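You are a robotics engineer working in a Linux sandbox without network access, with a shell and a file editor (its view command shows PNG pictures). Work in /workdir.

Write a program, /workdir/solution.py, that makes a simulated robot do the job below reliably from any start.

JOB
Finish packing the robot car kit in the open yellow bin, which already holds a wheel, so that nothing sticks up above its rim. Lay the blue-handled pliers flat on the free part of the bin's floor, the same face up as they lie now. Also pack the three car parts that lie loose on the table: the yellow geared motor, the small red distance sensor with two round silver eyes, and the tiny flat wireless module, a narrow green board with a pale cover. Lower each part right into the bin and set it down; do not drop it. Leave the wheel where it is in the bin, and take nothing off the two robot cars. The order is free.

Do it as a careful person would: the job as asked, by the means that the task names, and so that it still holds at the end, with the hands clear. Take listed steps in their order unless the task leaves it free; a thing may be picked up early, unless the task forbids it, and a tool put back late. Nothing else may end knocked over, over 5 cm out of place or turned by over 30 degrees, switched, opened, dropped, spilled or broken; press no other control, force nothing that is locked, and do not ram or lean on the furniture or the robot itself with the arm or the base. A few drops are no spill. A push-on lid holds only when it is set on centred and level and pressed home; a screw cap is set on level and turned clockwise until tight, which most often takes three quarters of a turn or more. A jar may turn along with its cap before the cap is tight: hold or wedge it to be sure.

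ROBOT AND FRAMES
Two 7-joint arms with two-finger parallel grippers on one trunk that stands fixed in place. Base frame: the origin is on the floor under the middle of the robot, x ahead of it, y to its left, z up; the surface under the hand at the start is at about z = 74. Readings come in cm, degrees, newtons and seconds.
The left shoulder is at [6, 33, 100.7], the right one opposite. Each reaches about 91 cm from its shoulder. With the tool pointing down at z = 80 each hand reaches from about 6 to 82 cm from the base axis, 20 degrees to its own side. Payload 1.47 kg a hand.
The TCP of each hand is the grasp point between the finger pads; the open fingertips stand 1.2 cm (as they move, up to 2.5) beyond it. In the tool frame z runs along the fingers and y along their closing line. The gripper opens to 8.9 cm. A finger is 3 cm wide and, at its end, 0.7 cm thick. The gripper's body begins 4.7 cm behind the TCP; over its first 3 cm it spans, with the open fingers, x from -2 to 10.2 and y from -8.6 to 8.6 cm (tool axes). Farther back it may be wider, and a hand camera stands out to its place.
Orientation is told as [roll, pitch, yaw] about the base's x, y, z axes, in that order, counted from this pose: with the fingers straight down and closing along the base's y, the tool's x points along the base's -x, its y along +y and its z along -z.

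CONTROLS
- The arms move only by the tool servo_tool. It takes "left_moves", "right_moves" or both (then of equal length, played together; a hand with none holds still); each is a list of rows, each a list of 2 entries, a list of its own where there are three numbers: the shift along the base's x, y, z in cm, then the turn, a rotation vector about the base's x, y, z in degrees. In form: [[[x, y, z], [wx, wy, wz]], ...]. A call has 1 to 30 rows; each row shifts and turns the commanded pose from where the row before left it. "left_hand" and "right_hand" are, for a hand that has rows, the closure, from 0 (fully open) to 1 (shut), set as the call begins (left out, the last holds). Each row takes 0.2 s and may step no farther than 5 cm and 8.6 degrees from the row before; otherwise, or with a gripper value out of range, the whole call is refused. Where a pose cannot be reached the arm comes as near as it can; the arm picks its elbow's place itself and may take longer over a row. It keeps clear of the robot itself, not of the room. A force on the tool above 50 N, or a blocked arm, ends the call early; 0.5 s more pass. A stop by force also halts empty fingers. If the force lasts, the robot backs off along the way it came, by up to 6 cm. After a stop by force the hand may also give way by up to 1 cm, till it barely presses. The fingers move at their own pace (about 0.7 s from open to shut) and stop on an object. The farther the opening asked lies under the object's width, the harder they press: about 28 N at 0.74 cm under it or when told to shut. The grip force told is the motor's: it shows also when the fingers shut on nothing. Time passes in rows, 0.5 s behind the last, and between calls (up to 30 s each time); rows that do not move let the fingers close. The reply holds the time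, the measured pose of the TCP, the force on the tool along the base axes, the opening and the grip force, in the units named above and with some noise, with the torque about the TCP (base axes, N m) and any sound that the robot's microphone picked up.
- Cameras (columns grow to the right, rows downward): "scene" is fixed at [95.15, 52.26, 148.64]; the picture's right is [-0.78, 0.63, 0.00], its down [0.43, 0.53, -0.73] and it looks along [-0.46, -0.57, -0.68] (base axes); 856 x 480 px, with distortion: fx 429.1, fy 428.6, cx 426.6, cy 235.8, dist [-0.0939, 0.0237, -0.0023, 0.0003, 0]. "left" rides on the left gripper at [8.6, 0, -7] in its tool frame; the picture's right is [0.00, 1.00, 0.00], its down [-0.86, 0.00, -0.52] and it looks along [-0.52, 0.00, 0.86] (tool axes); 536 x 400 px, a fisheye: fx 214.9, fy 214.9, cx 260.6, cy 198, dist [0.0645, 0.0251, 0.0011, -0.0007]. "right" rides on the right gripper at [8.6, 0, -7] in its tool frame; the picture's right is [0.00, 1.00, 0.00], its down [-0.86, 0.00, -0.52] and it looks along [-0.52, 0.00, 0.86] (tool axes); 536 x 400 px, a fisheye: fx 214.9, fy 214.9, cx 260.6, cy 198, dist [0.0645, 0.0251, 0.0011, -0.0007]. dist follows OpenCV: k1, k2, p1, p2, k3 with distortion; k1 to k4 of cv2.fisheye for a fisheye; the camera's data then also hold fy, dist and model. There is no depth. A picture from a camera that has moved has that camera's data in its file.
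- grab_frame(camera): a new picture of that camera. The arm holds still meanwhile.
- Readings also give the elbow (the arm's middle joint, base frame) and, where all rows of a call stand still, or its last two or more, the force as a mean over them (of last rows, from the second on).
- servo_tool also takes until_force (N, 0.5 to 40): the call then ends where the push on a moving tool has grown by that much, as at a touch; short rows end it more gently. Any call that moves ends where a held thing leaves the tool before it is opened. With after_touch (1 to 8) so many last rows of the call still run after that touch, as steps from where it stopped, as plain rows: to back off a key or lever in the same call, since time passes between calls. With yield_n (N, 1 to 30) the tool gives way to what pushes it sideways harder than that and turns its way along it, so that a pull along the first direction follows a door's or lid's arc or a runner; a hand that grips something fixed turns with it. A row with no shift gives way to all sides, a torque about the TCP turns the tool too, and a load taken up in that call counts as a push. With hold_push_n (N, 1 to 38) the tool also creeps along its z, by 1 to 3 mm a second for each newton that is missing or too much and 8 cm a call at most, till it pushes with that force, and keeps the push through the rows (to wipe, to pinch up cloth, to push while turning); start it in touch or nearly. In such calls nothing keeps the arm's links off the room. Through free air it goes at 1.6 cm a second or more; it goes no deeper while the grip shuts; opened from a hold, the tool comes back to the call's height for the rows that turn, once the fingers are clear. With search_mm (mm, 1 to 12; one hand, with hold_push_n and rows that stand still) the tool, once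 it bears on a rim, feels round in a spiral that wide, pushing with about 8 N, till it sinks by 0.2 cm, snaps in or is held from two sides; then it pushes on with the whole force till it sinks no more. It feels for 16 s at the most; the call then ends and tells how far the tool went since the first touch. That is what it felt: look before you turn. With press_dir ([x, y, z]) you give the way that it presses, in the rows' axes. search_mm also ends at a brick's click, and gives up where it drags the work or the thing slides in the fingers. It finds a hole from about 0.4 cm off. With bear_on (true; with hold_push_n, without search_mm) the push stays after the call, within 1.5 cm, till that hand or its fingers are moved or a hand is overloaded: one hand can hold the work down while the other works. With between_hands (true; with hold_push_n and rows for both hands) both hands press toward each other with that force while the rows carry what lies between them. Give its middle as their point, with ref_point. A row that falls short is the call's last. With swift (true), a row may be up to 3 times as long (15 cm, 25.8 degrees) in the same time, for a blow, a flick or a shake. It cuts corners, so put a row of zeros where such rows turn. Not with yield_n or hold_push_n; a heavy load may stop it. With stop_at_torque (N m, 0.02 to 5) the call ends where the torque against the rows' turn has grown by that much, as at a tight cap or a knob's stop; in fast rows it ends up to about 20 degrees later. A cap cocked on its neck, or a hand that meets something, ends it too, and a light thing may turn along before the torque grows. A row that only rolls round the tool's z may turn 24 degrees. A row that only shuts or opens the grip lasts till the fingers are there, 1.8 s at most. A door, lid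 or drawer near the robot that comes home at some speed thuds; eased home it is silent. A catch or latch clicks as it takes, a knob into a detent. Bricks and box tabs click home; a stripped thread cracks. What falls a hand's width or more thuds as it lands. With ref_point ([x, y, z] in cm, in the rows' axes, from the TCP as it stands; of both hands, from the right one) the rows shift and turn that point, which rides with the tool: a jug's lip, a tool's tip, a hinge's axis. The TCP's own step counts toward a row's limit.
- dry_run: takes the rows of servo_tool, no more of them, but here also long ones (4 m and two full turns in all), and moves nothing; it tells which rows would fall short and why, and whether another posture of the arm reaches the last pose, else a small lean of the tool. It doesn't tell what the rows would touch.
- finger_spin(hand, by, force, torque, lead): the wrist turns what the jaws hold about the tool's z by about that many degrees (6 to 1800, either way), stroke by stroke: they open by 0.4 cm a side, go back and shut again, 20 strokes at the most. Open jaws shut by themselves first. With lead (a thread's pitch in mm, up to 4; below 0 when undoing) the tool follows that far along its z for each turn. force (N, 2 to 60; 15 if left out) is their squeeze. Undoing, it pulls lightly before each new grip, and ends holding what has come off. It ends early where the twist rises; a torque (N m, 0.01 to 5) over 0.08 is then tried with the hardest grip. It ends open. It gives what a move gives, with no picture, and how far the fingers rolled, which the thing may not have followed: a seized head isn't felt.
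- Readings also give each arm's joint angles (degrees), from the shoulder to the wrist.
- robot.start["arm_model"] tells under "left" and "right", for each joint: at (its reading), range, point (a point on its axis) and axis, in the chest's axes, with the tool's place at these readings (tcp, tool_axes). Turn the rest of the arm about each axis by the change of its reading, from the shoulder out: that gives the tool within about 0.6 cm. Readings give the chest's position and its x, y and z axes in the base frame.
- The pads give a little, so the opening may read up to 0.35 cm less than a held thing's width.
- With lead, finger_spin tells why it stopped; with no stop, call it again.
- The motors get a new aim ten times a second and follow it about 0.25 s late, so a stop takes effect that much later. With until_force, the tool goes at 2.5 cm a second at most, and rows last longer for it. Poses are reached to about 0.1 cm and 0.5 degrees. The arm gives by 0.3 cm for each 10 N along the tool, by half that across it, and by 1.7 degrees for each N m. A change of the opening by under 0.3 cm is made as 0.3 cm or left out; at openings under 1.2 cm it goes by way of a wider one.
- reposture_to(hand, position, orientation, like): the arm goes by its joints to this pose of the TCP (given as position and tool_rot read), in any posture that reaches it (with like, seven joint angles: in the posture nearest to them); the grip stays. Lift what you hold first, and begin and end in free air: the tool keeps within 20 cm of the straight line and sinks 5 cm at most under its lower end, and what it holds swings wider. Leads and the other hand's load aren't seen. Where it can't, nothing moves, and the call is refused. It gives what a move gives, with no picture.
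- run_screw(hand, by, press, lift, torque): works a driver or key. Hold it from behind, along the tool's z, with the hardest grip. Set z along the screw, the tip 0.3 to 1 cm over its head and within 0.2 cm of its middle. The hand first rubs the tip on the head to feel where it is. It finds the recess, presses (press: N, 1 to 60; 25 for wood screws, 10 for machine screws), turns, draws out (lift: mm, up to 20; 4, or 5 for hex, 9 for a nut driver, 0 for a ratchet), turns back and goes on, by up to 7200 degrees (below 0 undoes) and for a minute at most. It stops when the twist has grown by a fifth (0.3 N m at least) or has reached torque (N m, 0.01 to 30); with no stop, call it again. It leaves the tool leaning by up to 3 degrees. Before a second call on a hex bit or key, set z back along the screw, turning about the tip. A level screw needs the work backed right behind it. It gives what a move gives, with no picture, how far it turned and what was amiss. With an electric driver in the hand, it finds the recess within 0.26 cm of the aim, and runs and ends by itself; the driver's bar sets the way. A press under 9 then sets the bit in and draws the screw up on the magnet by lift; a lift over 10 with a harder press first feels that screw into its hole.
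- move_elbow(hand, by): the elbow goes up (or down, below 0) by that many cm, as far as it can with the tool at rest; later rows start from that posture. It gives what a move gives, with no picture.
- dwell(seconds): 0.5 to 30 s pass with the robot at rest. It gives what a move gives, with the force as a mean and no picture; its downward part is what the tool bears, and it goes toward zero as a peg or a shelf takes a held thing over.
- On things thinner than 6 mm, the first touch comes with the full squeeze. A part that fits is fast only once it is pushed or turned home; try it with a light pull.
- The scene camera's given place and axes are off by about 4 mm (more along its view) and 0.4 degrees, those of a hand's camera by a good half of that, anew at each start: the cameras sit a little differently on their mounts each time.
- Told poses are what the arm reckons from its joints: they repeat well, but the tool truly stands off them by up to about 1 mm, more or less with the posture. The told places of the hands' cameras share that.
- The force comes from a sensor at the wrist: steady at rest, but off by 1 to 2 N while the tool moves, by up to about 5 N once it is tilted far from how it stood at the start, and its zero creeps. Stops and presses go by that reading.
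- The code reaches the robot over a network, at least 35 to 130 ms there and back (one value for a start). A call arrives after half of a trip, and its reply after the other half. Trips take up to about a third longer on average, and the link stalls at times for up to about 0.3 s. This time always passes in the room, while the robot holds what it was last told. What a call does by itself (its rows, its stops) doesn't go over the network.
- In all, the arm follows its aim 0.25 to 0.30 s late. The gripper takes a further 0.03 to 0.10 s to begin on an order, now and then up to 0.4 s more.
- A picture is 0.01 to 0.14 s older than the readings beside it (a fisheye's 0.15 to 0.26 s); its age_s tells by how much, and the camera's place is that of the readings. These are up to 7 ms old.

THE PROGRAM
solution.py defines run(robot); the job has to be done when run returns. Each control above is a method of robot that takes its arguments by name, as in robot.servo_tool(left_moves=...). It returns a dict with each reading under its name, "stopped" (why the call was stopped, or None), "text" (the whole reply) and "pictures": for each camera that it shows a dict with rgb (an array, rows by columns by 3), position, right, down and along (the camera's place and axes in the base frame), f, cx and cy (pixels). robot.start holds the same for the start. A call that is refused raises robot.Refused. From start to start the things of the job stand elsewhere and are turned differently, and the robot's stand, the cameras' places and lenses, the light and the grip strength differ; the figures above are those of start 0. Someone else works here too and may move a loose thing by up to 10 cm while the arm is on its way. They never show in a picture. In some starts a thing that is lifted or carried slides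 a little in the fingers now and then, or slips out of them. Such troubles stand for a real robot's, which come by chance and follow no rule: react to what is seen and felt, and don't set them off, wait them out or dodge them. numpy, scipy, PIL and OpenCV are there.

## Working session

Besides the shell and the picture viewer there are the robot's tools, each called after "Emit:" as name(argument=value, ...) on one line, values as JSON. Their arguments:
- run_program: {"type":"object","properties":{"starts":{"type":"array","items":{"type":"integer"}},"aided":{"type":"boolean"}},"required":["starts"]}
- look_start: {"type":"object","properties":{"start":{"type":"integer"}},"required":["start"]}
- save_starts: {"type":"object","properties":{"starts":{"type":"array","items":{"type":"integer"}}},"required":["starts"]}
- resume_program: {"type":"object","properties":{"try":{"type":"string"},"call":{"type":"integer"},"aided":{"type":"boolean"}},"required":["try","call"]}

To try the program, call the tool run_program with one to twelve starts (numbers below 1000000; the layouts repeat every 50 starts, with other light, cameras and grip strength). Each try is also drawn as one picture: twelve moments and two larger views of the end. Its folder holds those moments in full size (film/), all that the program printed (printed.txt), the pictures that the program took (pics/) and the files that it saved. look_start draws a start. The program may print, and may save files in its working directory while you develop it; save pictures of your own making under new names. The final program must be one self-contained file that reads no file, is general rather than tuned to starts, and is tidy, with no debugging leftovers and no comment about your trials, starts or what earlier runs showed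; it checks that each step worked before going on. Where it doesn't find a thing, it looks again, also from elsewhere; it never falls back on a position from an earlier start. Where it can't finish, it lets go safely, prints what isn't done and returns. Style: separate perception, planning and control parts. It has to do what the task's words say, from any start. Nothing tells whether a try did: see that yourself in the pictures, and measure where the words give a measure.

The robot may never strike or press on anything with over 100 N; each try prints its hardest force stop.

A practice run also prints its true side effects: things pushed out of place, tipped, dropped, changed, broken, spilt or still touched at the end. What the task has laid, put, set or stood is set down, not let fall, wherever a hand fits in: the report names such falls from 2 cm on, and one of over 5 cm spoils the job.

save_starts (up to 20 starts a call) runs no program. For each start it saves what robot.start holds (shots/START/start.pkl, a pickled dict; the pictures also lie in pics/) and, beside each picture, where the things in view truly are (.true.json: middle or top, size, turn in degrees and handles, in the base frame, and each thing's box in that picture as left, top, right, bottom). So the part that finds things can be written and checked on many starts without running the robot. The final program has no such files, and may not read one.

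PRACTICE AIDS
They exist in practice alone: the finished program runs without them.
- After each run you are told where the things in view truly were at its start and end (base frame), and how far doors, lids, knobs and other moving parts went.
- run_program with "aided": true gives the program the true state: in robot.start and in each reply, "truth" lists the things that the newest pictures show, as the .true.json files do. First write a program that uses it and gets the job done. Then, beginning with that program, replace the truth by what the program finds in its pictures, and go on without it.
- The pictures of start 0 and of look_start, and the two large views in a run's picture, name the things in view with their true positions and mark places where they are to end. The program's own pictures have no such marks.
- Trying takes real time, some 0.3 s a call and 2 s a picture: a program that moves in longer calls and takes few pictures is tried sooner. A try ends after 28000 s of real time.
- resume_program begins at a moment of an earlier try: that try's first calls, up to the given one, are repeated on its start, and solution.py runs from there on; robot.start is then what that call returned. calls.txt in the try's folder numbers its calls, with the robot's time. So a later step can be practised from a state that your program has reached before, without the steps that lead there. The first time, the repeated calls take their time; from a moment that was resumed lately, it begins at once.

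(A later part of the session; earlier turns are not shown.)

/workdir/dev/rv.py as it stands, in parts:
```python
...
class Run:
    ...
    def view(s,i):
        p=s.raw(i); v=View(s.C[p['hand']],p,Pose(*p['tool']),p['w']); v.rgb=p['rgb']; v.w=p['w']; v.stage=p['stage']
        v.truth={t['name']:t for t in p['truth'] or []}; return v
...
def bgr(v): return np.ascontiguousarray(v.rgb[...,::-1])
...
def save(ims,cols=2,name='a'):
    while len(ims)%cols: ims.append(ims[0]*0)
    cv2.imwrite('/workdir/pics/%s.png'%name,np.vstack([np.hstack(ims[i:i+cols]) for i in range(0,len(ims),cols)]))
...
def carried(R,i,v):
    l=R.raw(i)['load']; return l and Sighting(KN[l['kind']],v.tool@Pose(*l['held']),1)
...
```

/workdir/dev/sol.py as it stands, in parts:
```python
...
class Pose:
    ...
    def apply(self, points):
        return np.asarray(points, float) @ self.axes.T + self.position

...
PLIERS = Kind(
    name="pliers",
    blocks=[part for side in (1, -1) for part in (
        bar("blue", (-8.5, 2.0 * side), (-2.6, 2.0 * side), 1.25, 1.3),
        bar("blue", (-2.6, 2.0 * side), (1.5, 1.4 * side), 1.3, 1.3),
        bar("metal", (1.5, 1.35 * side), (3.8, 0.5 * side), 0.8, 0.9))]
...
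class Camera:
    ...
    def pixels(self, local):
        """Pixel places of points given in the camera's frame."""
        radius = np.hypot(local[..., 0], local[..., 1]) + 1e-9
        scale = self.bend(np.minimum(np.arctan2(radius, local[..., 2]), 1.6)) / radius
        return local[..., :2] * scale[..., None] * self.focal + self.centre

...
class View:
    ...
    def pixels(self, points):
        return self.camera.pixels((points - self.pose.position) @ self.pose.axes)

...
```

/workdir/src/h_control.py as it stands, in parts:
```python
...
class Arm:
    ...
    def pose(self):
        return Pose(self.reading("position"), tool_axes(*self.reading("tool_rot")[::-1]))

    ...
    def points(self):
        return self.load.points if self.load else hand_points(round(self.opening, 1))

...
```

Emit:
run_program(starts=[1037,1040,1047,1007,1015,1021,1026,1029,1042])

```text
start 1037: the program ran to its end; ended at 935 s after 545 calls; force stops 0; side effects: none; picture: runs/075_start1037/film.png
truly, at the start (base frame, cm): pliers middle [55.9, 9.6, 74.8], turned -85.0 degrees; parts bin top [31.0, -5.0, 74.4], turned 0.0 degrees; wireless module middle [84.8, 4.0, 74.3], turned 28.0 degrees; parts bin middle [31.0, -5.0, 80.2], turned 0.0 degrees; geared motor middle [45.8, -22.5, 75.1], turned -58.0 degrees; distance sensor middle [64.9, -23.4, 74.9], turned 157.0 degrees; empty tape core middle [48.5, -30.5, 74.9], turned -90.0 degrees; spare wheel middle [34.4, 0.5, 75.6], turned -90.0 degrees; insulating tape middle [54.0, -24.0, 74.9], turned -90.0 degrees; marker pen middle [48.0, 11.0, 74.9], turned -70.0 degrees
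truly, at the end (base frame, cm): pliers middle [27.5, -6.7, 75.2], turned -85.0 degrees; parts bin top [31.0, -5.0, 74.4], turned 0.0 degrees; wireless module middle [34.8, -13.1, 74.7], turned -21.0 degrees; parts bin middle [31.0, -5.0, 80.2], turned 0.0 degrees; geared motor middle [34.2, -6.1, 75.5], turned -128.0 degrees; distance sensor middle [32.7, -10.1, 75.3], turned 63.0 degrees; kitchen scale middle [36.0, 59.0, 74.9], turned -90.0 degrees; rechargeable battery middle [50.5, -54.6, 75.1], turned 0.0 degrees; tester plunger middle [52.5, -37.3, 75.9], slid to -0.0 (shut 0.0, open 0.8); cross screwdriver middle [47.5, 28.0, 75.5], turned -78.0 degrees; battery tester middle [52.5, -41.5, 75.3], turned -90.0 degrees; alkaline battery middle [53.0, 45.5, 75.1], turned -12.0 degrees; empty tape core middle [48.5, -30.5, 74.9], turned -90.0 degrees; grey recycling tray middle [52.5, 44.0, 75.1], turned -90.0 degrees; rechargeable battery middle [51.1, -57.3, 75.1], turned 0.0 degrees; rechargeable battery middle [50.5, -60.0, 75.1], turned 0.0 degrees
truly, parts that move: tester plunger slides from 0 (shut) to 8 (open) mm: -0 at the start, -0 to -0 on the way, -0 at the end; kitchen scale tare button slides from 0 (shut) to 2 (open) mm: -0 at the start, -0 to -0 on the way, -0 at the end; test wheel turns from 0 (shut) to 360 (open) degrees: -0 at the start, -0 to -0 on the way, -0 at the end; upload button slides from 0 (shut) to 1 (open) mm: -0 at the start, -0 to -0 on the way, -0 at the end; drive wheel turns from 0 (shut) to 360 (open) degrees: -0 at the start, -0 to -0 on the way, -0 at the end; caster fork turns from 0 (shut) to 360 (open) degrees: -0.3 at the start, -0.3 to -0.3 on the way, -0.3 at the end; caster wheel turns from 0 (shut) to 360 (open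) degrees: 2.8 at the start, 2.8 to 4.7 on the way, 4.7 at the end

start 1040: the program ran to its end; ended at 1607 s after 1031 calls; force stops 0; side effects: stand tipped; stand on the floor; car a was pushed out of place; stand was pushed out of place; a nine volt was pushed out of place; picture: runs/075_start1040/film.png
truly, at the start (base frame, cm): pliers middle [50.1, 9.8, 74.8], turned -149.0 degrees; parts bin top [31.0, 15.0, 74.4], turned 0.0 degrees; wireless module middle [81.6, 16.1, 74.3], turned 103.0 degrees; parts bin middle [31.0, 15.0, 80.2], turned 0.0 degrees; geared motor middle [36.5, -25.3, 75.1], turned 125.0 degrees; distance sensor middle [64.5, 12.3, 74.9], turned -13.0 degrees; marker pen middle [48.0, 31.0, 74.9], turned -70.0 degrees; spare wheel middle [34.4, 20.5, 75.6], turned -90.0 degrees; cross screwdriver middle [47.5, 48.0, 75.5], turned -78.0 degrees; empty tape core middle [48.5, -10.5, 74.9], turned -90.0 degrees; tester plunger middle [52.5, -17.3, 75.9], slid to -0.0 (shut 0.0, open 0.8); insulating tape middle [54.0, -4.0, 74.9], turned -90.0 degrees; computer power plug middle [70.1, 36.2, 74.4], turned -54.0 degrees; battery tester middle [52.5, -21.5, 75.3], turned -90.0 degrees; jumper wire middle [77.9, 17.3, 82.7]; jumper wire middle [77.1, 37.7, 81.0]
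truly, at the end (base frame, cm): pliers middle [28.8, 13.6, 75.2], turned 85.0 degrees; parts bin top [31.0, 15.0, 74.4], turned 0.0 degrees; wireless module middle [33.1, 7.1, 74.7], turned 75.0 degrees; parts bin middle [31.0, 15.0, 80.2], turned 0.0 degrees; geared motor middle [34.2, 14.3, 75.5], turned 90.0 degrees; distance sensor middle [34.8, 10.9, 75.3], turned -4.0 degrees; sponge middle [38.5, -59.0, 75.6]; cross screwdriver middle [47.5, 48.0, 75.5], turned -78.0 degrees; alkaline battery middle [50.5, -45.4, 75.1], turned 0.0 degrees; rechargeable battery middle [50.5, -40.0, 75.1], turned 0.0 degrees; alkaline battery middle [51.1, -42.7, 75.1], turned 0.0 degrees; blue battery tray middle [50.5, -40.0, 75.1], turned -90.0 degrees; rechargeable battery middle [51.1, -37.3, 75.1], turned 0.0 degrees; spare wheel middle [34.4, 20.5, 75.6], turned -90.0 degrees; rechargeable battery middle [50.5, -34.6, 75.1], turned 0.0 degrees; marker pen middle [48.0, 31.0, 74.9], turned -70.0 degrees
truly, parts that move: tester plunger slides from 0 (shut) to 8 (open) mm: -0 at the start, -0 to -0 on the way, -0 at the end; test wheel turns from 0 (shut) to 360 (open) degrees: -0 at the start, -0 to -0 on the way, -0 at the end; voltage dial turns from 0 (shut) to 270 (open) degrees: 0 at the start, 0 to 0 on the way, 0 at the end; supply switch turns from -12 (shut) to 12 (open) degrees: -12 at the start, -12 to -12 on the way, -12 at the end; station switch turns from -12 (shut) to 12 (open) degrees: -12 at the start, -12 to -12 on the way, -12 at the end; temperature dial turns from 0 (shut) to 270 (open) degrees: 0 at the start, 0 to 0 on the way, 0 at the end; caster fork turns from 0 (shut) to 360 (open) degrees: -0.3 at the start, -88.4 to 11 on the way, -88.4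 at the end; caster wheel turns from 0 (shut) to 360 (open) degrees: 2.8 at the start, -0 to 258.9 on the way, 214.8 at the end

start 1047: the program ran to its end; ended at 855 s after 403 calls; force stops 0; side effects: none; picture: runs/075_start1047/film.png
truly, at the start (base frame, cm): pliers middle [57.7, 13.3, 74.8], turned -2.0 degrees; parts bin top [36.0, 10.0, 74.4], turned 0.0 degrees; wireless module middle [87.3, 18.6, 74.3], turned -76.0 degrees; parts bin middle [36.0, 10.0, 80.2], turned 0.0 degrees; geared motor middle [36.9, -15.9, 75.1], turned -96.0 degrees; distance sensor middle [72.2, 8.3, 74.9], turned -46.0 degrees; spare wheel middle [39.4, 15.5, 75.6], turned -90.0 degrees; empty tape core middle [53.5, -15.5, 74.9], turned -90.0 degrees
truly, at the end (base frame, cm): pliers middle [34.0, 8.8, 75.2], turned 85.0 degrees; parts bin top [36.0, 10.0, 74.4], turned 0.0 degrees; wireless module middle [87.3, 18.6, 74.3], turned -76.0 degrees; parts bin middle [36.0, 10.0, 80.2], turned 0.0 degrees; geared motor middle [39.3, 9.4, 75.5], turned 89.0 degrees; distance sensor middle [39.5, 5.7, 75.3], turned -4.0 degrees; sponge middle [43.5, -64.0, 75.6]; cross screwdriver middle [52.5, 43.0, 75.5], turned -78.0 degrees; rechargeable battery middle [55.5, -45.0, 75.1], turned 0.0 degrees; rechargeable battery middle [55.5, -39.6, 75.1], turned 0.0 degrees; alkaline battery middle [55.5, -50.4, 75.1], turned 0.0 degrees; rechargeable battery middle [56.1, -42.3, 75.1], turned 0.0 degrees; alkaline battery middle [56.1, -47.7, 75.1], turned 0.0 degrees; blue battery tray middle [55.5, -45.0, 75.1], turned -90.0 degrees
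truly, parts that move: kitchen scale tare button slides from 0 (shut) to 2 (open) mm: -0 at the start, -0 to -0 on the way, -0 at the end; tester plunger slides from 0 (shut) to 8 (open) mm: -0 at the start, -0 to -0 on the way, -0 at the end; test wheel turns from 0 (shut) to 360 (open) degrees: -0 at the start, -0 to -0 on the way, -0 at the end; voltage dial turns from 0 (shut) to 270 (open) degrees: 0 at the start, 0 to 0 on the way, 0 at the end; supply switch turns from -12 (shut) to 12 (open) degrees: -12 at the start, -12 to -12 on the way, -12 at the end; upload button slides from 0 (shut) to 1 (open) mm: -0 at the start, -0 to -0 on the way, -0 at the end; drive wheel turns from 0 (shut) to 360 (open) degrees: -0 at the start, -0 to -0 on the way, -0 at the end; caster fork turns from 0 (shut) to 360 (open) degrees: -0.3 at the start, -0.3 to -0.3 on the way, -0.3 at the end

start 1007: the program ran to its end; ended at 756 s after 433 calls; force stops 0; side effects: none; picture: runs/075_start1007/film.png
truly, at the start (base frame, cm): pliers middle [54.6, 12.1, 74.8], turned -1.0 degrees; parts bin top [31.0, 15.0, 74.4], turned 0.0 degrees; wireless module middle [75.8, 18.4, 74.3], turned 10.0 degrees; parts bin middle [31.0, 15.0, 80.2], turned 0.0 degrees; geared motor middle [35.1, -17.1, 75.1], turned -50.0 degrees; distance sensor middle [61.5, -14.4, 74.9], turned -67.0 degrees; spare wheel middle [34.4, 20.5, 75.6], turned -90.0 degrees; marker pen middle [48.0, 31.0, 74.9], turned -70.0 degrees; cross screwdriver middle [47.5, 48.0, 75.5], turned -78.0 degrees; empty tape core middle [48.5, -10.5, 74.9], turned -90.0 degrees
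truly, at the end (base frame, cm): pliers middle [27.1, 13.2, 75.2], turned -85.0 degrees; parts bin top [31.0, 15.0, 74.4], turned 0.0 degrees; wireless module middle [34.4, 7.2, 74.7], turned -166.0 degrees; parts bin middle [31.0, 15.0, 80.2], turned 0.0 degrees; geared motor middle [34.3, 14.4, 75.5], turned 90.0 degrees; distance sensor middle [34.4, 10.5, 75.3], turned -4.0 degrees; sponge middle [38.5, -59.0, 75.6]; cross screwdriver middle [47.5, 48.0, 75.5], turned -78.0 degrees; alkaline battery middle [50.5, -45.4, 75.1], turned 0.0 degrees; rechargeable battery middle [50.5, -40.0, 75.1], turned 0.0 degrees; alkaline battery middle [51.1, -42.7, 75.1], turned 0.0 degrees; blue battery tray middle [50.5, -40.0, 75.1], turned -90.0 degrees; rechargeable battery middle [51.1, -37.3, 75.1], turned 0.0 degrees; spare wheel middle [34.4, 20.5, 75.6], turned -90.0 degrees; rechargeable battery middle [50.5, -34.6, 75.1], turned 0.0 degrees; marker pen middle [48.0, 31.0, 74.9], turned -70.0 degrees
truly, parts that move: tester plunger slides from 0 (shut) to 8 (open) mm: -0 at the start, -0 to -0 on the way, -0 at the end; test wheel turns from 0 (shut) to 360 (open) degrees: -0 at the start, -0 to -0 on the way, -0 at the end; voltage dial turns from 0 (shut) to 270 (open) degrees: 0 at the start, 0 to 0 on the way, 0 at the end; supply switch turns from -12 (shut) to 12 (open) degrees: -12 at the start, -12 to -12 on the way, -12 at the end; station switch turns from -12 (shut) to 12 (open) degrees: -12 at the start, -12 to -12 on the way, -12 at the end; temperature dial turns from 0 (shut) to 270 (open) degrees: 0 at the start, 0 to 0 on the way, 0 at the end; caster wheel turns from 0 (shut) to 360 (open) degrees: 2.8 at the start, 2.8 to 2.9 on the way, 2.9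 at the end; upload button slides from 0 (shut) to 1 (open) mm: -0 at the start, -0 to -0 on the way, -0 at the end

start 1015: the program ran to its end; ended at 615 s after 338 calls; force stops 0; side effects: none; picture: runs/075_start1015/film.png
truly, at the start (base frame, cm): pliers middle [52.2, 9.1, 74.8], turned -49.0 degrees; parts bin top [31.0, 15.0, 74.4], turned 0.0 degrees; wireless module middle [81.4, 11.9, 74.3], turned 153.0 degrees; parts bin middle [31.0, 15.0, 80.2], turned 0.0 degrees; geared motor middle [29.4, -20.4, 75.1], turned -42.0 degrees; distance sensor middle [62.3, -4.3, 74.9], turned 109.0 degrees; spare wheel middle [34.4, 20.5, 75.6], turned -90.0 degrees; empty tape core middle [48.5, -10.5, 74.9], turned -90.0 degrees; marker pen middle [48.0, 31.0, 74.9], turned -70.0 degrees; tester plunger middle [52.5, -17.3, 75.9], slid to -0.0 (shut 0.0, open 0.8); insulating tape middle [54.0, -4.0, 74.9], turned -90.0 degrees; battery tester middle [52.5, -21.5, 75.3], turned -90.0 degrees; rechargeable battery middle [50.5, -34.6, 75.1], turned 0.0 degrees; cross screwdriver middle [47.5, 48.0, 75.5], turned -78.0 degrees
truly, at the end (base frame, cm): pliers middle [28.9, 14.1, 75.2], turned 85.0 degrees; parts bin top [31.0, 15.0, 74.4], turned 0.0 degrees; wireless module middle [34.0, 6.9, 74.7], turned -108.0 degrees; parts bin middle [31.0, 15.0, 80.2], turned 0.0 degrees; geared motor middle [34.4, 13.7, 75.5], turned 138.0 degrees; distance sensor middle [33.2, 7.8, 75.6], turned 57.0 degrees; sponge middle [38.5, -59.0, 75.6]; cross screwdriver middle [47.5, 48.0, 75.5], turned -78.0 degrees; alkaline battery middle [50.5, -45.4, 75.1], turned 0.0 degrees; rechargeable battery middle [50.5, -40.0, 75.1], turned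 0.0 degrees; alkaline battery middle [51.1, -42.7, 75.1], turned 0.0 degrees; blue battery tray middle [50.5, -40.0, 75.1], turned -90.0 degrees; rechargeable battery middle [51.1, -37.3, 75.1], turned 0.0 degrees; spare wheel middle [34.4, 20.5, 75.6], turned -90.0 degrees; rechargeable battery middle [50.5, -34.6, 75.1], turned 0.0 degrees; marker pen middle [48.0, 31.0, 74.9], turned -70.0 degrees
truly, parts that move: tester plunger slides from 0 (shut) to 8 (open) mm: -0 at the start, -0 to -0 on the way, -0 at the end; test wheel turns from 0 (shut) to 360 (open) degrees: -0 at the start, -0 to -0 on the way, -0 at the end; voltage dial turns from 0 (shut) to 270 (open) degrees: 0 at the start, 0 to 0 on the way, 0 at the end; supply switch turns from -12 (shut) to 12 (open) degrees: -12 at the start, -12 to -12 on the way, -12 at the end; station switch turns from -12 (shut) to 12 (open) degrees: -12 at the start, -12 to -12 on the way, -12 at the end; temperature dial turns from 0 (shut) to 270 (open) degrees: 0 at the start, 0 to 0 on the way, 0 at the end; run button slides from 0 (shut) to 2 (open) mm: -0 at the start, -0 to -0 on the way, -0 at the end; caster wheel turns from 0 (shut) to 360 (open) degrees: 2.8 at the start, -0 to 2.9 on the way, -0 at the end

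start 1021: the program ran to its end; ended at 610 s after 340 calls; force stops 0; side effects: none; picture: runs/075_start1021/film.png
truly, at the start (base frame, cm): pliers middle [55.5, 16.7, 74.8], turned 21.0 degrees; parts bin top [31.0, 15.0, 74.4], turned 0.0 degrees; wireless module middle [81.7, 10.1, 74.3], turned 23.0 degrees; parts bin middle [31.0, 15.0, 80.2], turned 0.0 degrees; geared motor middle [36.7, -29.0, 75.1], turned -165.0 degrees; distance sensor middle [61.9, -0.8, 74.9], turned 144.0 degrees; spare wheel middle [34.4, 20.5, 75.6], turned -90.0 degrees; empty tape core middle [48.5, -10.5, 74.9], turned -90.0 degrees; tester plunger middle [52.5, -17.3, 75.9], slid to -0.0 (shut 0.0, open 0.8); marker pen middle [48.0, 31.0, 74.9], turned -70.0 degrees; battery tester middle [52.5, -21.5, 75.3], turned -90.0 degrees; insulating tape middle [54.0, -4.0, 74.9], turned -90.0 degrees
truly, at the end (base frame, cm): pliers middle [27.4, 13.4, 75.2], turned -85.0 degrees; parts bin top [31.0, 15.0, 74.4], turned 0.0 degrees; wireless module middle [31.9, 7.1, 74.7], turned 73.0 degrees; parts bin middle [31.0, 15.0, 80.2], turned 0.0 degrees; geared motor middle [34.0, 14.2, 75.5], turned -90.0 degrees; distance sensor middle [34.3, 10.8, 75.3], turned -4.0 degrees; sponge middle [38.5, -59.0, 75.6]; cross screwdriver middle [47.5, 48.0, 75.5], turned -78.0 degrees; alkaline battery middle [50.5, -45.4, 75.1], turned 0.0 degrees; rechargeable battery middle [50.5, -40.0, 75.1], turned 0.0 degrees; alkaline battery middle [51.1, -42.7, 75.1], turned 0.0 degrees; blue battery tray middle [50.5, -40.0, 75.1], turned -90.0 degrees; rechargeable battery middle [51.1, -37.3, 75.1], turned 0.0 degrees; spare wheel middle [34.4, 20.5, 75.6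], turned -90.0 degrees; rechargeable battery middle [50.5, -34.6, 75.1], turned 0.0 degrees; marker pen middle [48.0, 31.0, 74.9], turned -70.0 degrees
truly, parts that move: tester plunger slides from 0 (shut) to 8 (open) mm: -0 at the start, -0 to -0 on the way, -0 at the end; test wheel turns from 0 (shut) to 360 (open) degrees: -0 at the start, -0 to -0 on the way, -0 at the end; voltage dial turns from 0 (shut) to 270 (open) degrees: 0 at the start, 0 to 0 on the way, 0 at the end; supply switch turns from -12 (shut) to 12 (open) degrees: -12 at the start, -12 to -12 on the way, -12 at the end; station switch turns from -12 (shut) to 12 (open) degrees: -12 at the start, -12 to -12 on the way, -12 at the end; drive wheel turns from 0 (shut) to 360 (open) degrees: -0 at the start, -0 to -0 on the way, -0 at the end; caster fork turns from 0 (shut) to 360 (open) degrees: 0 at the start, 0 to 0 on the way, 0 at the end; caster wheel turns from 0 (shut) to 360 (open) degrees: -0 at the start, -0 to 2.9 on the way, 2.9 at the end

start 1026: the program ran to its end; ended at 982 s after 507 calls; force stops 0; side effects: none; picture: runs/075_start1026/film.png
truly, at the start (base frame, cm): pliers middle [65.2, 1.8, 74.8], turned -86.0 degrees; parts bin top [51.0, 5.0, 74.4], turned 0.0 degrees; wireless module middle [83.7, -3.9, 74.3], turned -76.0 degrees; parts bin middle [51.0, 5.0, 80.2], turned 0.0 degrees; geared motor middle [42.0, -11.9, 75.1], turned -90.0 degrees; distance sensor middle [88.0, 5.0, 74.9], turned 75.0 degrees; spare wheel middle [54.4, 10.5, 75.6], turned -90.0 degrees
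truly, at the end (base frame, cm): pliers middle [47.4, 3.4, 75.2], turned -84.0 degrees; parts bin top [51.0, 5.0, 74.4], turned 0.0 degrees; wireless module middle [53.5, -1.7, 74.7], turned -118.0 degrees; parts bin middle [51.0, 5.0, 80.2], turned 0.0 degrees; geared motor middle [54.2, 3.9, 75.5], turned -130.0 degrees; distance sensor middle [52.4, 0.4, 75.1], turned -124.0 degrees; kitchen scale tare button middle [47.4, 63.5, 75.9], slid to -0.0 (shut 0.0, open 0.2)
truly, parts that move: kitchen scale tare button slides from 0 (shut) to 2 (open) mm: -0 at the start, -0 to -0 on the way, -0 at the end; tester plunger slides from 0 (shut) to 8 (open) mm: -0 at the start, -0 to -0 on the way, -0 at the end; test wheel turns from 0 (shut) to 360 (open) degrees: -0 at the start, -0 to -0 on the way, -0 at the end; drive wheel turns from 0 (shut) to 360 (open) degrees: -0 at the start, -0 to -0 on the way, -0 at the end; upload button slides from 0 (shut) to 1 (open) mm: -0 at the start, -0 to -0 on the way, -0 at the end; caster wheel turns from 0 (shut) to 360 (open) degrees: 2.8 at the start, 2.8 to 2.8 on the way, 2.8 at the end; caster fork turns from 0 (shut) to 360 (open) degrees: -0.3 at the start, -0.3 to -0.3 on the way, -0.3 at the end

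start 1029: the program ran to its end; ended at 929 s after 482 calls; force stops 0; side effects: none; picture: runs/075_start1029/film.png
truly, at the start (base frame, cm): pliers middle [60.0, 8.4, 74.8], turned 41.0 degrees; parts bin top [41.0, 15.0, 74.4], turned 0.0 degrees; wireless module middle [88.4, 6.0, 74.3], turned -72.0 degrees; parts bin middle [41.0, 15.0, 80.2], turned 0.0 degrees; geared motor middle [36.3, -10.0, 75.1], turned 5.0 degrees; distance sensor middle [71.5, -9.1, 74.9], turned -63.0 degrees; spare wheel middle [44.4, 20.5, 75.6], turned -90.0 degrees
truly, at the end (base frame, cm): pliers middle [37.4, 13.5, 75.2], turned -86.0 degrees; parts bin top [41.0, 15.0, 74.4], turned 0.0 degrees; wireless module middle [44.2, 7.0, 74.7], turned 7.0 degrees; parts bin middle [41.0, 15.0, 80.2], turned 0.0 degrees; geared motor middle [44.1, 14.1, 75.5], turned 89.0 degrees; distance sensor middle [44.6, 10.9, 75.3], turned -3.0 degrees; sponge middle [48.5, -59.0, 75.6]
truly, parts that move: tester plunger slides from 0 (shut) to 8 (open) mm: -0 at the start, -0 to -0 on the way, -0 at the end; test wheel turns from 0 (shut) to 360 (open) degrees: -0 at the start, -0 to -0 on the way, -0 at the end; voltage dial turns from 0 (shut) to 270 (open) degrees: 0 at the start, 0 to 0 on the way, 0 at the end; supply switch turns from -12 (shut) to 12 (open) degrees: -12 at the start, -12 to -12 on the way, -12 at the end; temperature dial turns from 0 (shut) to 270 (open) degrees: 0 at the start, 0 to 0 on the way, 0 at the end; drive wheel turns from 0 (shut) to 360 (open) degrees: -0 at the start, -0 to -0 on the way, -0 at the end; caster fork turns from 0 (shut) to 360 (open) degrees: -0.3 at the start, -0.3 to 0 on the way, -0.3 at the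 end; caster wheel turns from 0 (shut) to 360 (open) degrees: 2.8 at the start, -0 to 2.8 on the way, 2.8 at the end

start 1042: the program ran to its end; ended at 356 s after 149 calls; force stops 0; side effects: none; picture: runs/075_start1042/film.png
truly, at the start (base frame, cm): pliers middle [61.9, 1.8, 74.8], turned -89.0 degrees; parts bin top [46.0, 15.0, 74.4], turned 0.0 degrees; wireless module middle [83.8, 15.4, 74.3], turned -141.0 degrees; parts bin middle [46.0, 15.0, 80.2], turned 0.0 degrees; geared motor middle [57.5, -17.2, 75.1], turned -76.0 degrees; distance sensor middle [75.1, 13.9, 74.9], turned -15.0 degrees; empty tape core middle [63.5, -10.5, 74.9], turned -90.0 degrees; spare wheel middle [49.4, 20.5, 75.6], turned -90.0 degrees
truly, at the end (base frame, cm): pliers middle [42.4, 13.4, 75.2], turned -85.0 degrees; parts bin top [46.0, 15.0, 74.4], turned 0.0 degrees; wireless module middle [47.9, 8.0, 74.7], turned 86.0 degrees; parts bin middle [46.0, 15.0, 80.2], turned 0.0 degrees; geared motor middle [49.1, 13.9, 75.5], turned -139.0 degrees; distance sensor middle [47.8, 9.9, 75.5], turned 67.0 degrees
truly, parts that move: tester plunger slides from 0 (shut) to 8 (open) mm: -0 at the start, -0 to -0 on the way, -0 at the end; test wheel turns from 0 (shut) to 360 (open) degrees: -0 at the start, -0 to -0 on the way, -0 at the end; voltage dial turns from 0 (shut) to 270 (open) degrees: 0 at the start, 0 to 0 on the way, 0 at the end; supply switch turns from -12 (shut) to 12 (open) degrees: -12 at the start, -12 to -12 on the way, -12 at the end; caster wheel turns from 0 (shut) to 360 (open) degrees: 2.8 at the start, 2.8 to 2.8 on the way, 2.8 at the end; drive wheel turns from 0 (shut) to 360 (open) degrees: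 -0 at the start, -0 to -0 on the way, -0 at the end
```

```bash
cd /workdir; for s in 1037 1040 1047 1007 1015 1021 1026 1029 1042; do echo "== $s"; grep "!!\|search\|candid\|plan_rake\|setback\|comb" runs/075_start$s/log.txt | grep -v "search #.* 0.[89]" | cut -c1-200; done; grep -h "RAKE\|pushes" runs/075_start1040/log.txt | cut -c1-500
```

```text
== 1037
[184|117] search_edges True #31
[184|117] search #12-31 0.72 [85.22  3.87]
[302|161] plan_rake  at [54.23  8.82]
[369|180] !! LAID READY right -2.0 55 -25 0.00 [62.8   6.72]
[479|237] plan_rake  at [54.23  8.82]
[529|250] !! RAKE r u-5 tilt 45 Pull [1, -25, 18, 8, 19, 6] from [85.2  3.9] to [68.9 11.5]
[617|396] !! car moved max 0.1 end 0.1
[935|545] !! Everything is packed.
== 1040
[194|127] search_edges True #33
[194|127] search #12-33 0.66 [81.81 16.32]
[403|215] plan_rake  at [50.75  1.24]
[436|227] !! RAKE l u-3 tilt -23 Pull [-1, 25, 18, 8, 11, 6] from [81.8 16.3] to [65.5  8.7]
[511|349] !! car moved max 0.0 end 0.0
[676|462] search_edges True #78
[676|462] search #54-78 0.66 [81.77 16.23]
[817|536] plan_rake  at [50.72  1.16]
[848|548] !! RAKE l u-3 tilt -22 Pull [1, 15, 18, 8, 12, 6] from [81.8 16.2] to [64.4 11.6]
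[892|605]   setback they push the clutter along in 
[905|609] !! car moved max 1.5 end 1.8
[906|611] !! pliers: they push the clutter along
[982|647] !! LAID READY left -1.92 -30 15 0.00 [55.27  8.29]
[1019|673] search #103-108 0.53 [81.77 16.3 ]
[1147|746] plan_rake  at [50.72  1.23]
[1179|758] !! RAKE l u-3 tilt -3 Pull [-1, 45, 9, 8, 10, 6] from [81.8 16.3] to [75.4  9.9]
[1235|848] !! car moved max 2.2 end 2.0
[1264|867] search #129-131 0.67 [76.56 11.6 ]
[1411|945] search #145-147 0.77 [65.62 21.83]
[1607|1031] !! Everything is packed.
== 1047
[176|107] candidates #29 ['0.41 [48. 19.]', '0.33 [ 57. -41.]', '0.32 [28.  4.]', '0.31 [35. -1.]', '0.31 [18. 15.]', '0.31 [15. 21.]']
[265|145] search_edges False #36
[465|236] candidates #54 ['0.68 [ 51. -16.]', '0.67 [42. 20.]', '0.62 [ 49. -44.]', '0.62 [49.  4.]', '0.60 [ 41. -41.]', '0.58 [ 21. -17.]']
[516|262] comb ['0.36', '0.32']
[564|287] comb ['0.30', '0.29']
[591|298] comb ['0.35', '0.32']
[645|324] comb ['0.33', '0.33']
[645|324] search_hollows False #71
[645|324]   setback it is not to be seen in search
[645|324] search #12-71 -
[645|324] !! wireless module: it is not to be seen
[855|403] !! Not done: wireless module
== 1007
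[202|132] search_edges True #34
[202|132] search #12-34 0.69 [76.04 18.41]
[352|199] plan_rake  at [45.08  3.46]
[394|211] !! RAKE l u-3 tilt 13 Pull [1, 0, 12, 8, 8, 6] from [76.  18.4] to [64.  18.4]
[453|303] !! car moved max 0.0 end 0.0
[480|322] search #53-55 0.76 [66.06 20.14]
[756|433] !! Everything is packed.
== 1015
[189|93] plan_rake  at [50.64 -3.12]
[228|105] !! RAKE l u-3 tilt -7 Pull [-1, 15, 15, 14, 7, 6] from [81.6 11.8] to [67.1  7.9]
[296|204] !! car moved max 0.0 end 0.0
[615|338] !! Everything is packed.
== 1021
[257|108] plan_rake  at [50.76 -4.84]
[300|121] !! RAKE l u-3 tilt 13 Pull [1, -10, 18, 8, 9, 6] from [81.7 10.1] to [64.  13.2]
[376|235] !! car moved max 0.0 end 0.0
[610|340] !! Everything is packed.
== 1026
[347|139] plan_rake  at [36.25  0.08]
[407|153] !! RAKE l u-3 tilt 13 Sweep [-1, 10, 6, 1, 5.2, 20, 6, 6] from [87.3  5. ] to [85.8 -1. ]
[451|215] !! car moved max 0.0 end 0.0
[644|308] plan_rake  at [37.38 -5.28]
[682|320] !! RAKE l u-3 tilt 23 Sweep [1, -40, 15, 1, 5.2, 60, 6, 6] from [88.5 -0.4] to [73.7 -1.8]
[734|400] !! car moved max 0.0 end 0.0
[766|419] search #60-62 0.75 [74.05 -4.33]
[982|507] !! Everything is packed.
== 1029
[116|75] search #12-23 0.57 [88.61  5.95]
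[318|149] plan_rake  at [47.56 -8.98]
[373|162] !! RAKE l u-3 tilt -13 Pull [1, -40, 15, 8, 6, 6] from [88.6  5.9] to [77.1 15.6]
[378|164]   setback reposture_to was refused: it found no way there; nothing mov in carry
[378|165] !! car moved max 0.0 end 0.0
[380|167] !! pliers: reposture_to was refused: it found no way there; nothing moved
[463|204] !! LAID READY left -1.92 -20 -40 0.00 [70.3  17.19]
[595|269] plan_rake  at [47.56 -8.98]
[630|281] !! RAKE l u-3 tilt 13 Pull [-1, 0, 15, 8, 6, 6] from [88.6  5.9] to [73.6  5.9]
[696|377] !! car moved max 0.0 end 0.0
[929|482] !! Everything is packed.
== 1042
[291|122]   setback it does not lie as it did in close_in
[291|122] !! distance sensor: it does not lie as it did
[356|149] !! Everything is packed.
[436|227] !! RAKE l u-3 tilt -23 Pull [-1, 25, 18, 8, 11, 6] from [81.8 16.3] to [65.5  8.7]
[511|348] pushes [0. 0. 0. 0. 0. 0. 0. 0. 0. 0. 0. 0. 0. 0. 0. 0. 0. 0. 0. 0. 0. 0. 0. 0. 0. 0. 0. 0. 0. 0. 0. 0. 0. 0. 0. 0. 0. 0. 0. 0. 0. 0. 0. 0. 0. 0. 0. 0. 0. 0. 0. 0. 0. 0. 0. 0.
[848|548] !! RAKE l u-3 tilt -22 Pull [1, 15, 18, 8, 12, 6] from [81.8 16.2] to [64.4 11.6]
[905|608] pushes [0.  0.  0.  0.  0.  0.  0.  0.  0.  0.  0.  0.  0.  0.  0.  0.  0.  0.  0.  0.  0.1 0.1 0.1 0.3 0.8 1.5]
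[1179|758] !! RAKE l u-3 tilt -3 Pull [-1, 45, 9, 8, 10, 6] from [81.8 16.3] to [75.4  9.9]
[1235|847] pushes [2.  1.9 1.9 1.9 1.9 1.9 1.7 1.9 2.  1.  2.1 1.7 1.5 1.7 1.1 1.1 1.  1.1 1.1 1.5 1.7 1.7 1.9 1.9 1.9 1.9 1.9 2.1 2.1 2.  1.9 2.2 2.  2.  2.1 2.1 2.2 2.1 2.  2.  2.  2.1]
```

View /workdir/runs/075_start1040/film.png

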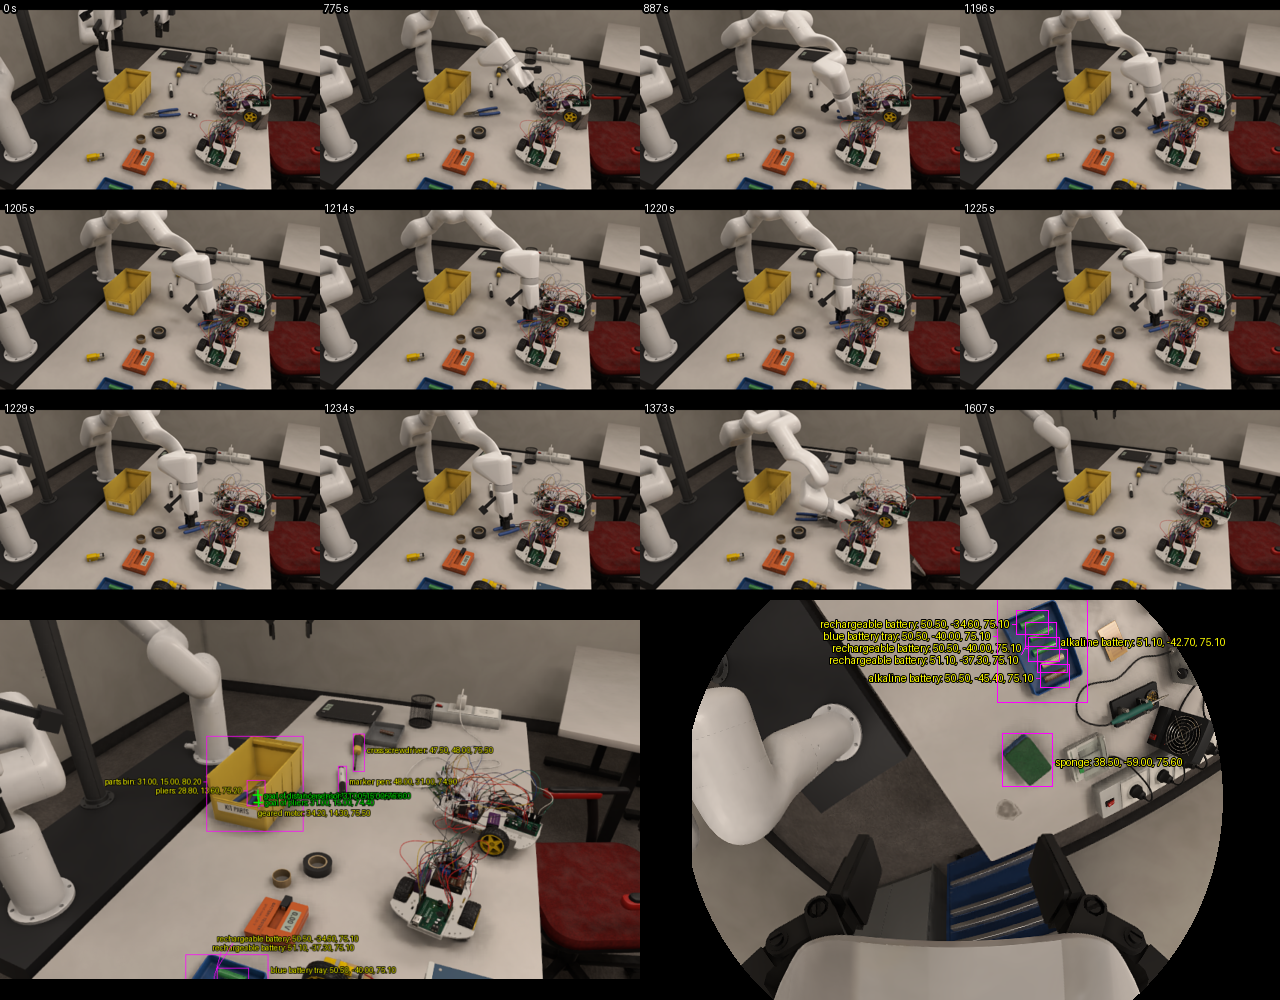

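```bash
cd /workdir/dev; ls ../runs/075_start1040/pics | grep scene | grep png | tr '\n' ' '; ls ../runs/075_start1040/film; grep -n "" ../runs/075_start1040/calls.txt | sed -n 595,615p; grep "held\|measure_load\|pinch" ../runs/075_start1040/log.txt | cut -c1-150 | head -30
```

```text
000_scene.png 204_scene.png 272_scene.png 274_scene.png 276_scene.png 278_scene.png 280_scene.png 282_scene.png 284_scene.png 286_scene.png 288_scene.png 290_scene.png 292_scene.png 294_scene.png 296_scene.png 298_scene.png 300_scene.png 302_scene.png 304_scene.png 306_scene.png 308_scene.png 310_scene.png 312_scene.png 314_scene.png 316_scene.png 318_scene.png 320_scene.png 322_scene.png 324_scene.png 326_scene.png 328_scene.png 330_scene.png 332_scene.png 334_scene.png 336_scene.png 338_scene.png 340_scene.png 342_scene.png 344_scene.png 346_scene.png 348_scene.png 350_scene.png 352_scene.png 354_scene.png 356_scene.png 358_scene.png 360_scene.png 362_scene.png 364_scene.png 366_scene.png 368_scene.png 370_scene.png 372_scene.png 374_scene.png 376_scene.png 378_scene.png 380_scene.png 382_scene.png 384_scene.png 386_scene.png 553_scene.png 601_scene.png 603_scene.png 605_scene.png 607_scene.png 609_scene.png 611_scene.png 613_scene.png 615_scene.png 617_scene.png 619_scene.png 621_scene.png 623_scene.png 625_scene.png 627_scene.png 629_scene.png 631_scene.png 633_scene.png 635_scene.png 637_scene.png 639_scene.png 641_scene.png 643_scene.png 645_scene.png 647_scene.png 649_scene.png 651_scene.png 655_scene.png 769_scene.png 814_scene.png 816_scene.png 818_scene.png 820_scene.png 822_scene.png 824_scene.png 826_scene.png 828_scene.png 830_scene.png 832_scene.png 834_scene.png 836_scene.png 838_scene.png 840_scene.png 842_scene.png 844_scene.png 846_scene.png 848_scene.png 850_scene.png 852_scene.png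 854_scene.png 856_scene.png 858_scene.png 860_scene.png 862_scene.png 864_scene.png 866_scene.png 868_scene.png 870_scene.png 872_scene.png 874_scene.png 876_scene.png 878_scene.png 880_scene.png 882_scene.png 884_scene.png 886_scene.png 888_scene.png 890_scene.png 892_scene.png 894_scene.png 896_scene.png 898_scene.png 00_0s.png
01_775s.png
02_887s.png
03_1196s.png
04_1205s.png
05_1214s.png
06_1220s.png
07_1225s.png
08_1229s.png
09_1234s.png
10_1373s.png
11_1607s.png
595:595 885.7 s grab_frame
596:596 886.7 s servo_tool
597:597 886.7 s grab_frame
598:598 887.7 s servo_tool
599:599 887.8 s grab_frame
600:600 889.6 s servo_tool
601:601 889.6 s grab_frame
602:602 891.4 s servo_tool
603:603 891.4 s grab_frame
604:604 892.4 s servo_tool
605:605 892.5 s grab_frame
606:606 899.2 s servo_tool
607:607 903.8 s servo_tool
608:608 904.7 s servo_tool
609:609 904.8 s grab_frame
610:610 905.9 s dwell
611:611 905.9 s grab_frame
612:612 913.4 s servo_tool
613:613 916.5 s servo_tool
614:614 918.5 s servo_tool
615:615 922.1 s servo_tool
[341|186] pinch w 1.41 held [-0.06  0.    2.03]
[346|189]   held #46 w 1.41 
[436|227] pinch w 1.41 held [-2.11 -1.58  3.68]
[447|232]   held #52 w 1.35 
[447|232] measure_load 
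[512|351]   held #53 w 1.35 
[848|548] pinch w 1.41 held [-2.3   1.59  3.74]
[860|552]   held #97 w 1.41 
[860|552] measure_load 
[906|611]   held #98 w 1.35 
[963|640] pinch w 1.56 held [-2.03  1.72  2.31]
[1179|758] pinch w 1.44 held [-3.09 -1.6   2.55]
[1186|761]   held #127 w 1.44 
[1186|761] measure_load 
[1237|850]   held #128 w 1.41 
[1381|928] pinch w 3.87 held [-1.62  0.    2.18]
[1442|956] pinch w 1.59 held [-0.05  0.    2.37]
[1448|959]   held #149 w 1.59 
[1510|990] pinch w 1.56 held [ 1.99 -1.71  2.32]
[1516|993]   held #155 w 1.56 
[1573|1016] pinch w 1.83 held [ 0.53 -0.    1.54]
[1579|1019]   held #158 w 1.83 
```

```bash
cd /workdir/dev; python3 - <<'E'
from rv import *
D='../runs/075_start1040/pics/'
ims=[]
for n in (0,639,645,647,649,651,655,769,814):
    im=cv2.imread(D+'%03d_scene.png'%n)[170:360,470:760]; im=cv2.resize(im,None,fx=1.7,fy=1.7,interpolation=cv2.INTER_CUBIC); cv2.putText(im,str(n),(5,20),0,0.7,(0,0,255),2); ims.append(im)
save(ims,3,'a')
R=Run('075_start1040'); ims=[]
for i in (52,53,97,98,127,128):
    v=R.view(i); im=cv2.resize(bgr(v)[60:340,120:420],None,fx=1.6,fy=1.6,interpolation=cv2.INTER_CUBIC); c=carried(R,i,v)
    for q in v.pixels(c.pose.apply(PLIERS.points(20.0))): cv2.circle(im,tuple(((q-[120,60])*1.6).round().astype(int)),1,(255,0,255),-1)
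    cv2.putText(im,str(i),(5,20),0,0.7,(0,0,255),2); ims.append(im)
save(ims,3,'b')
E
```

```text
(no output)
```

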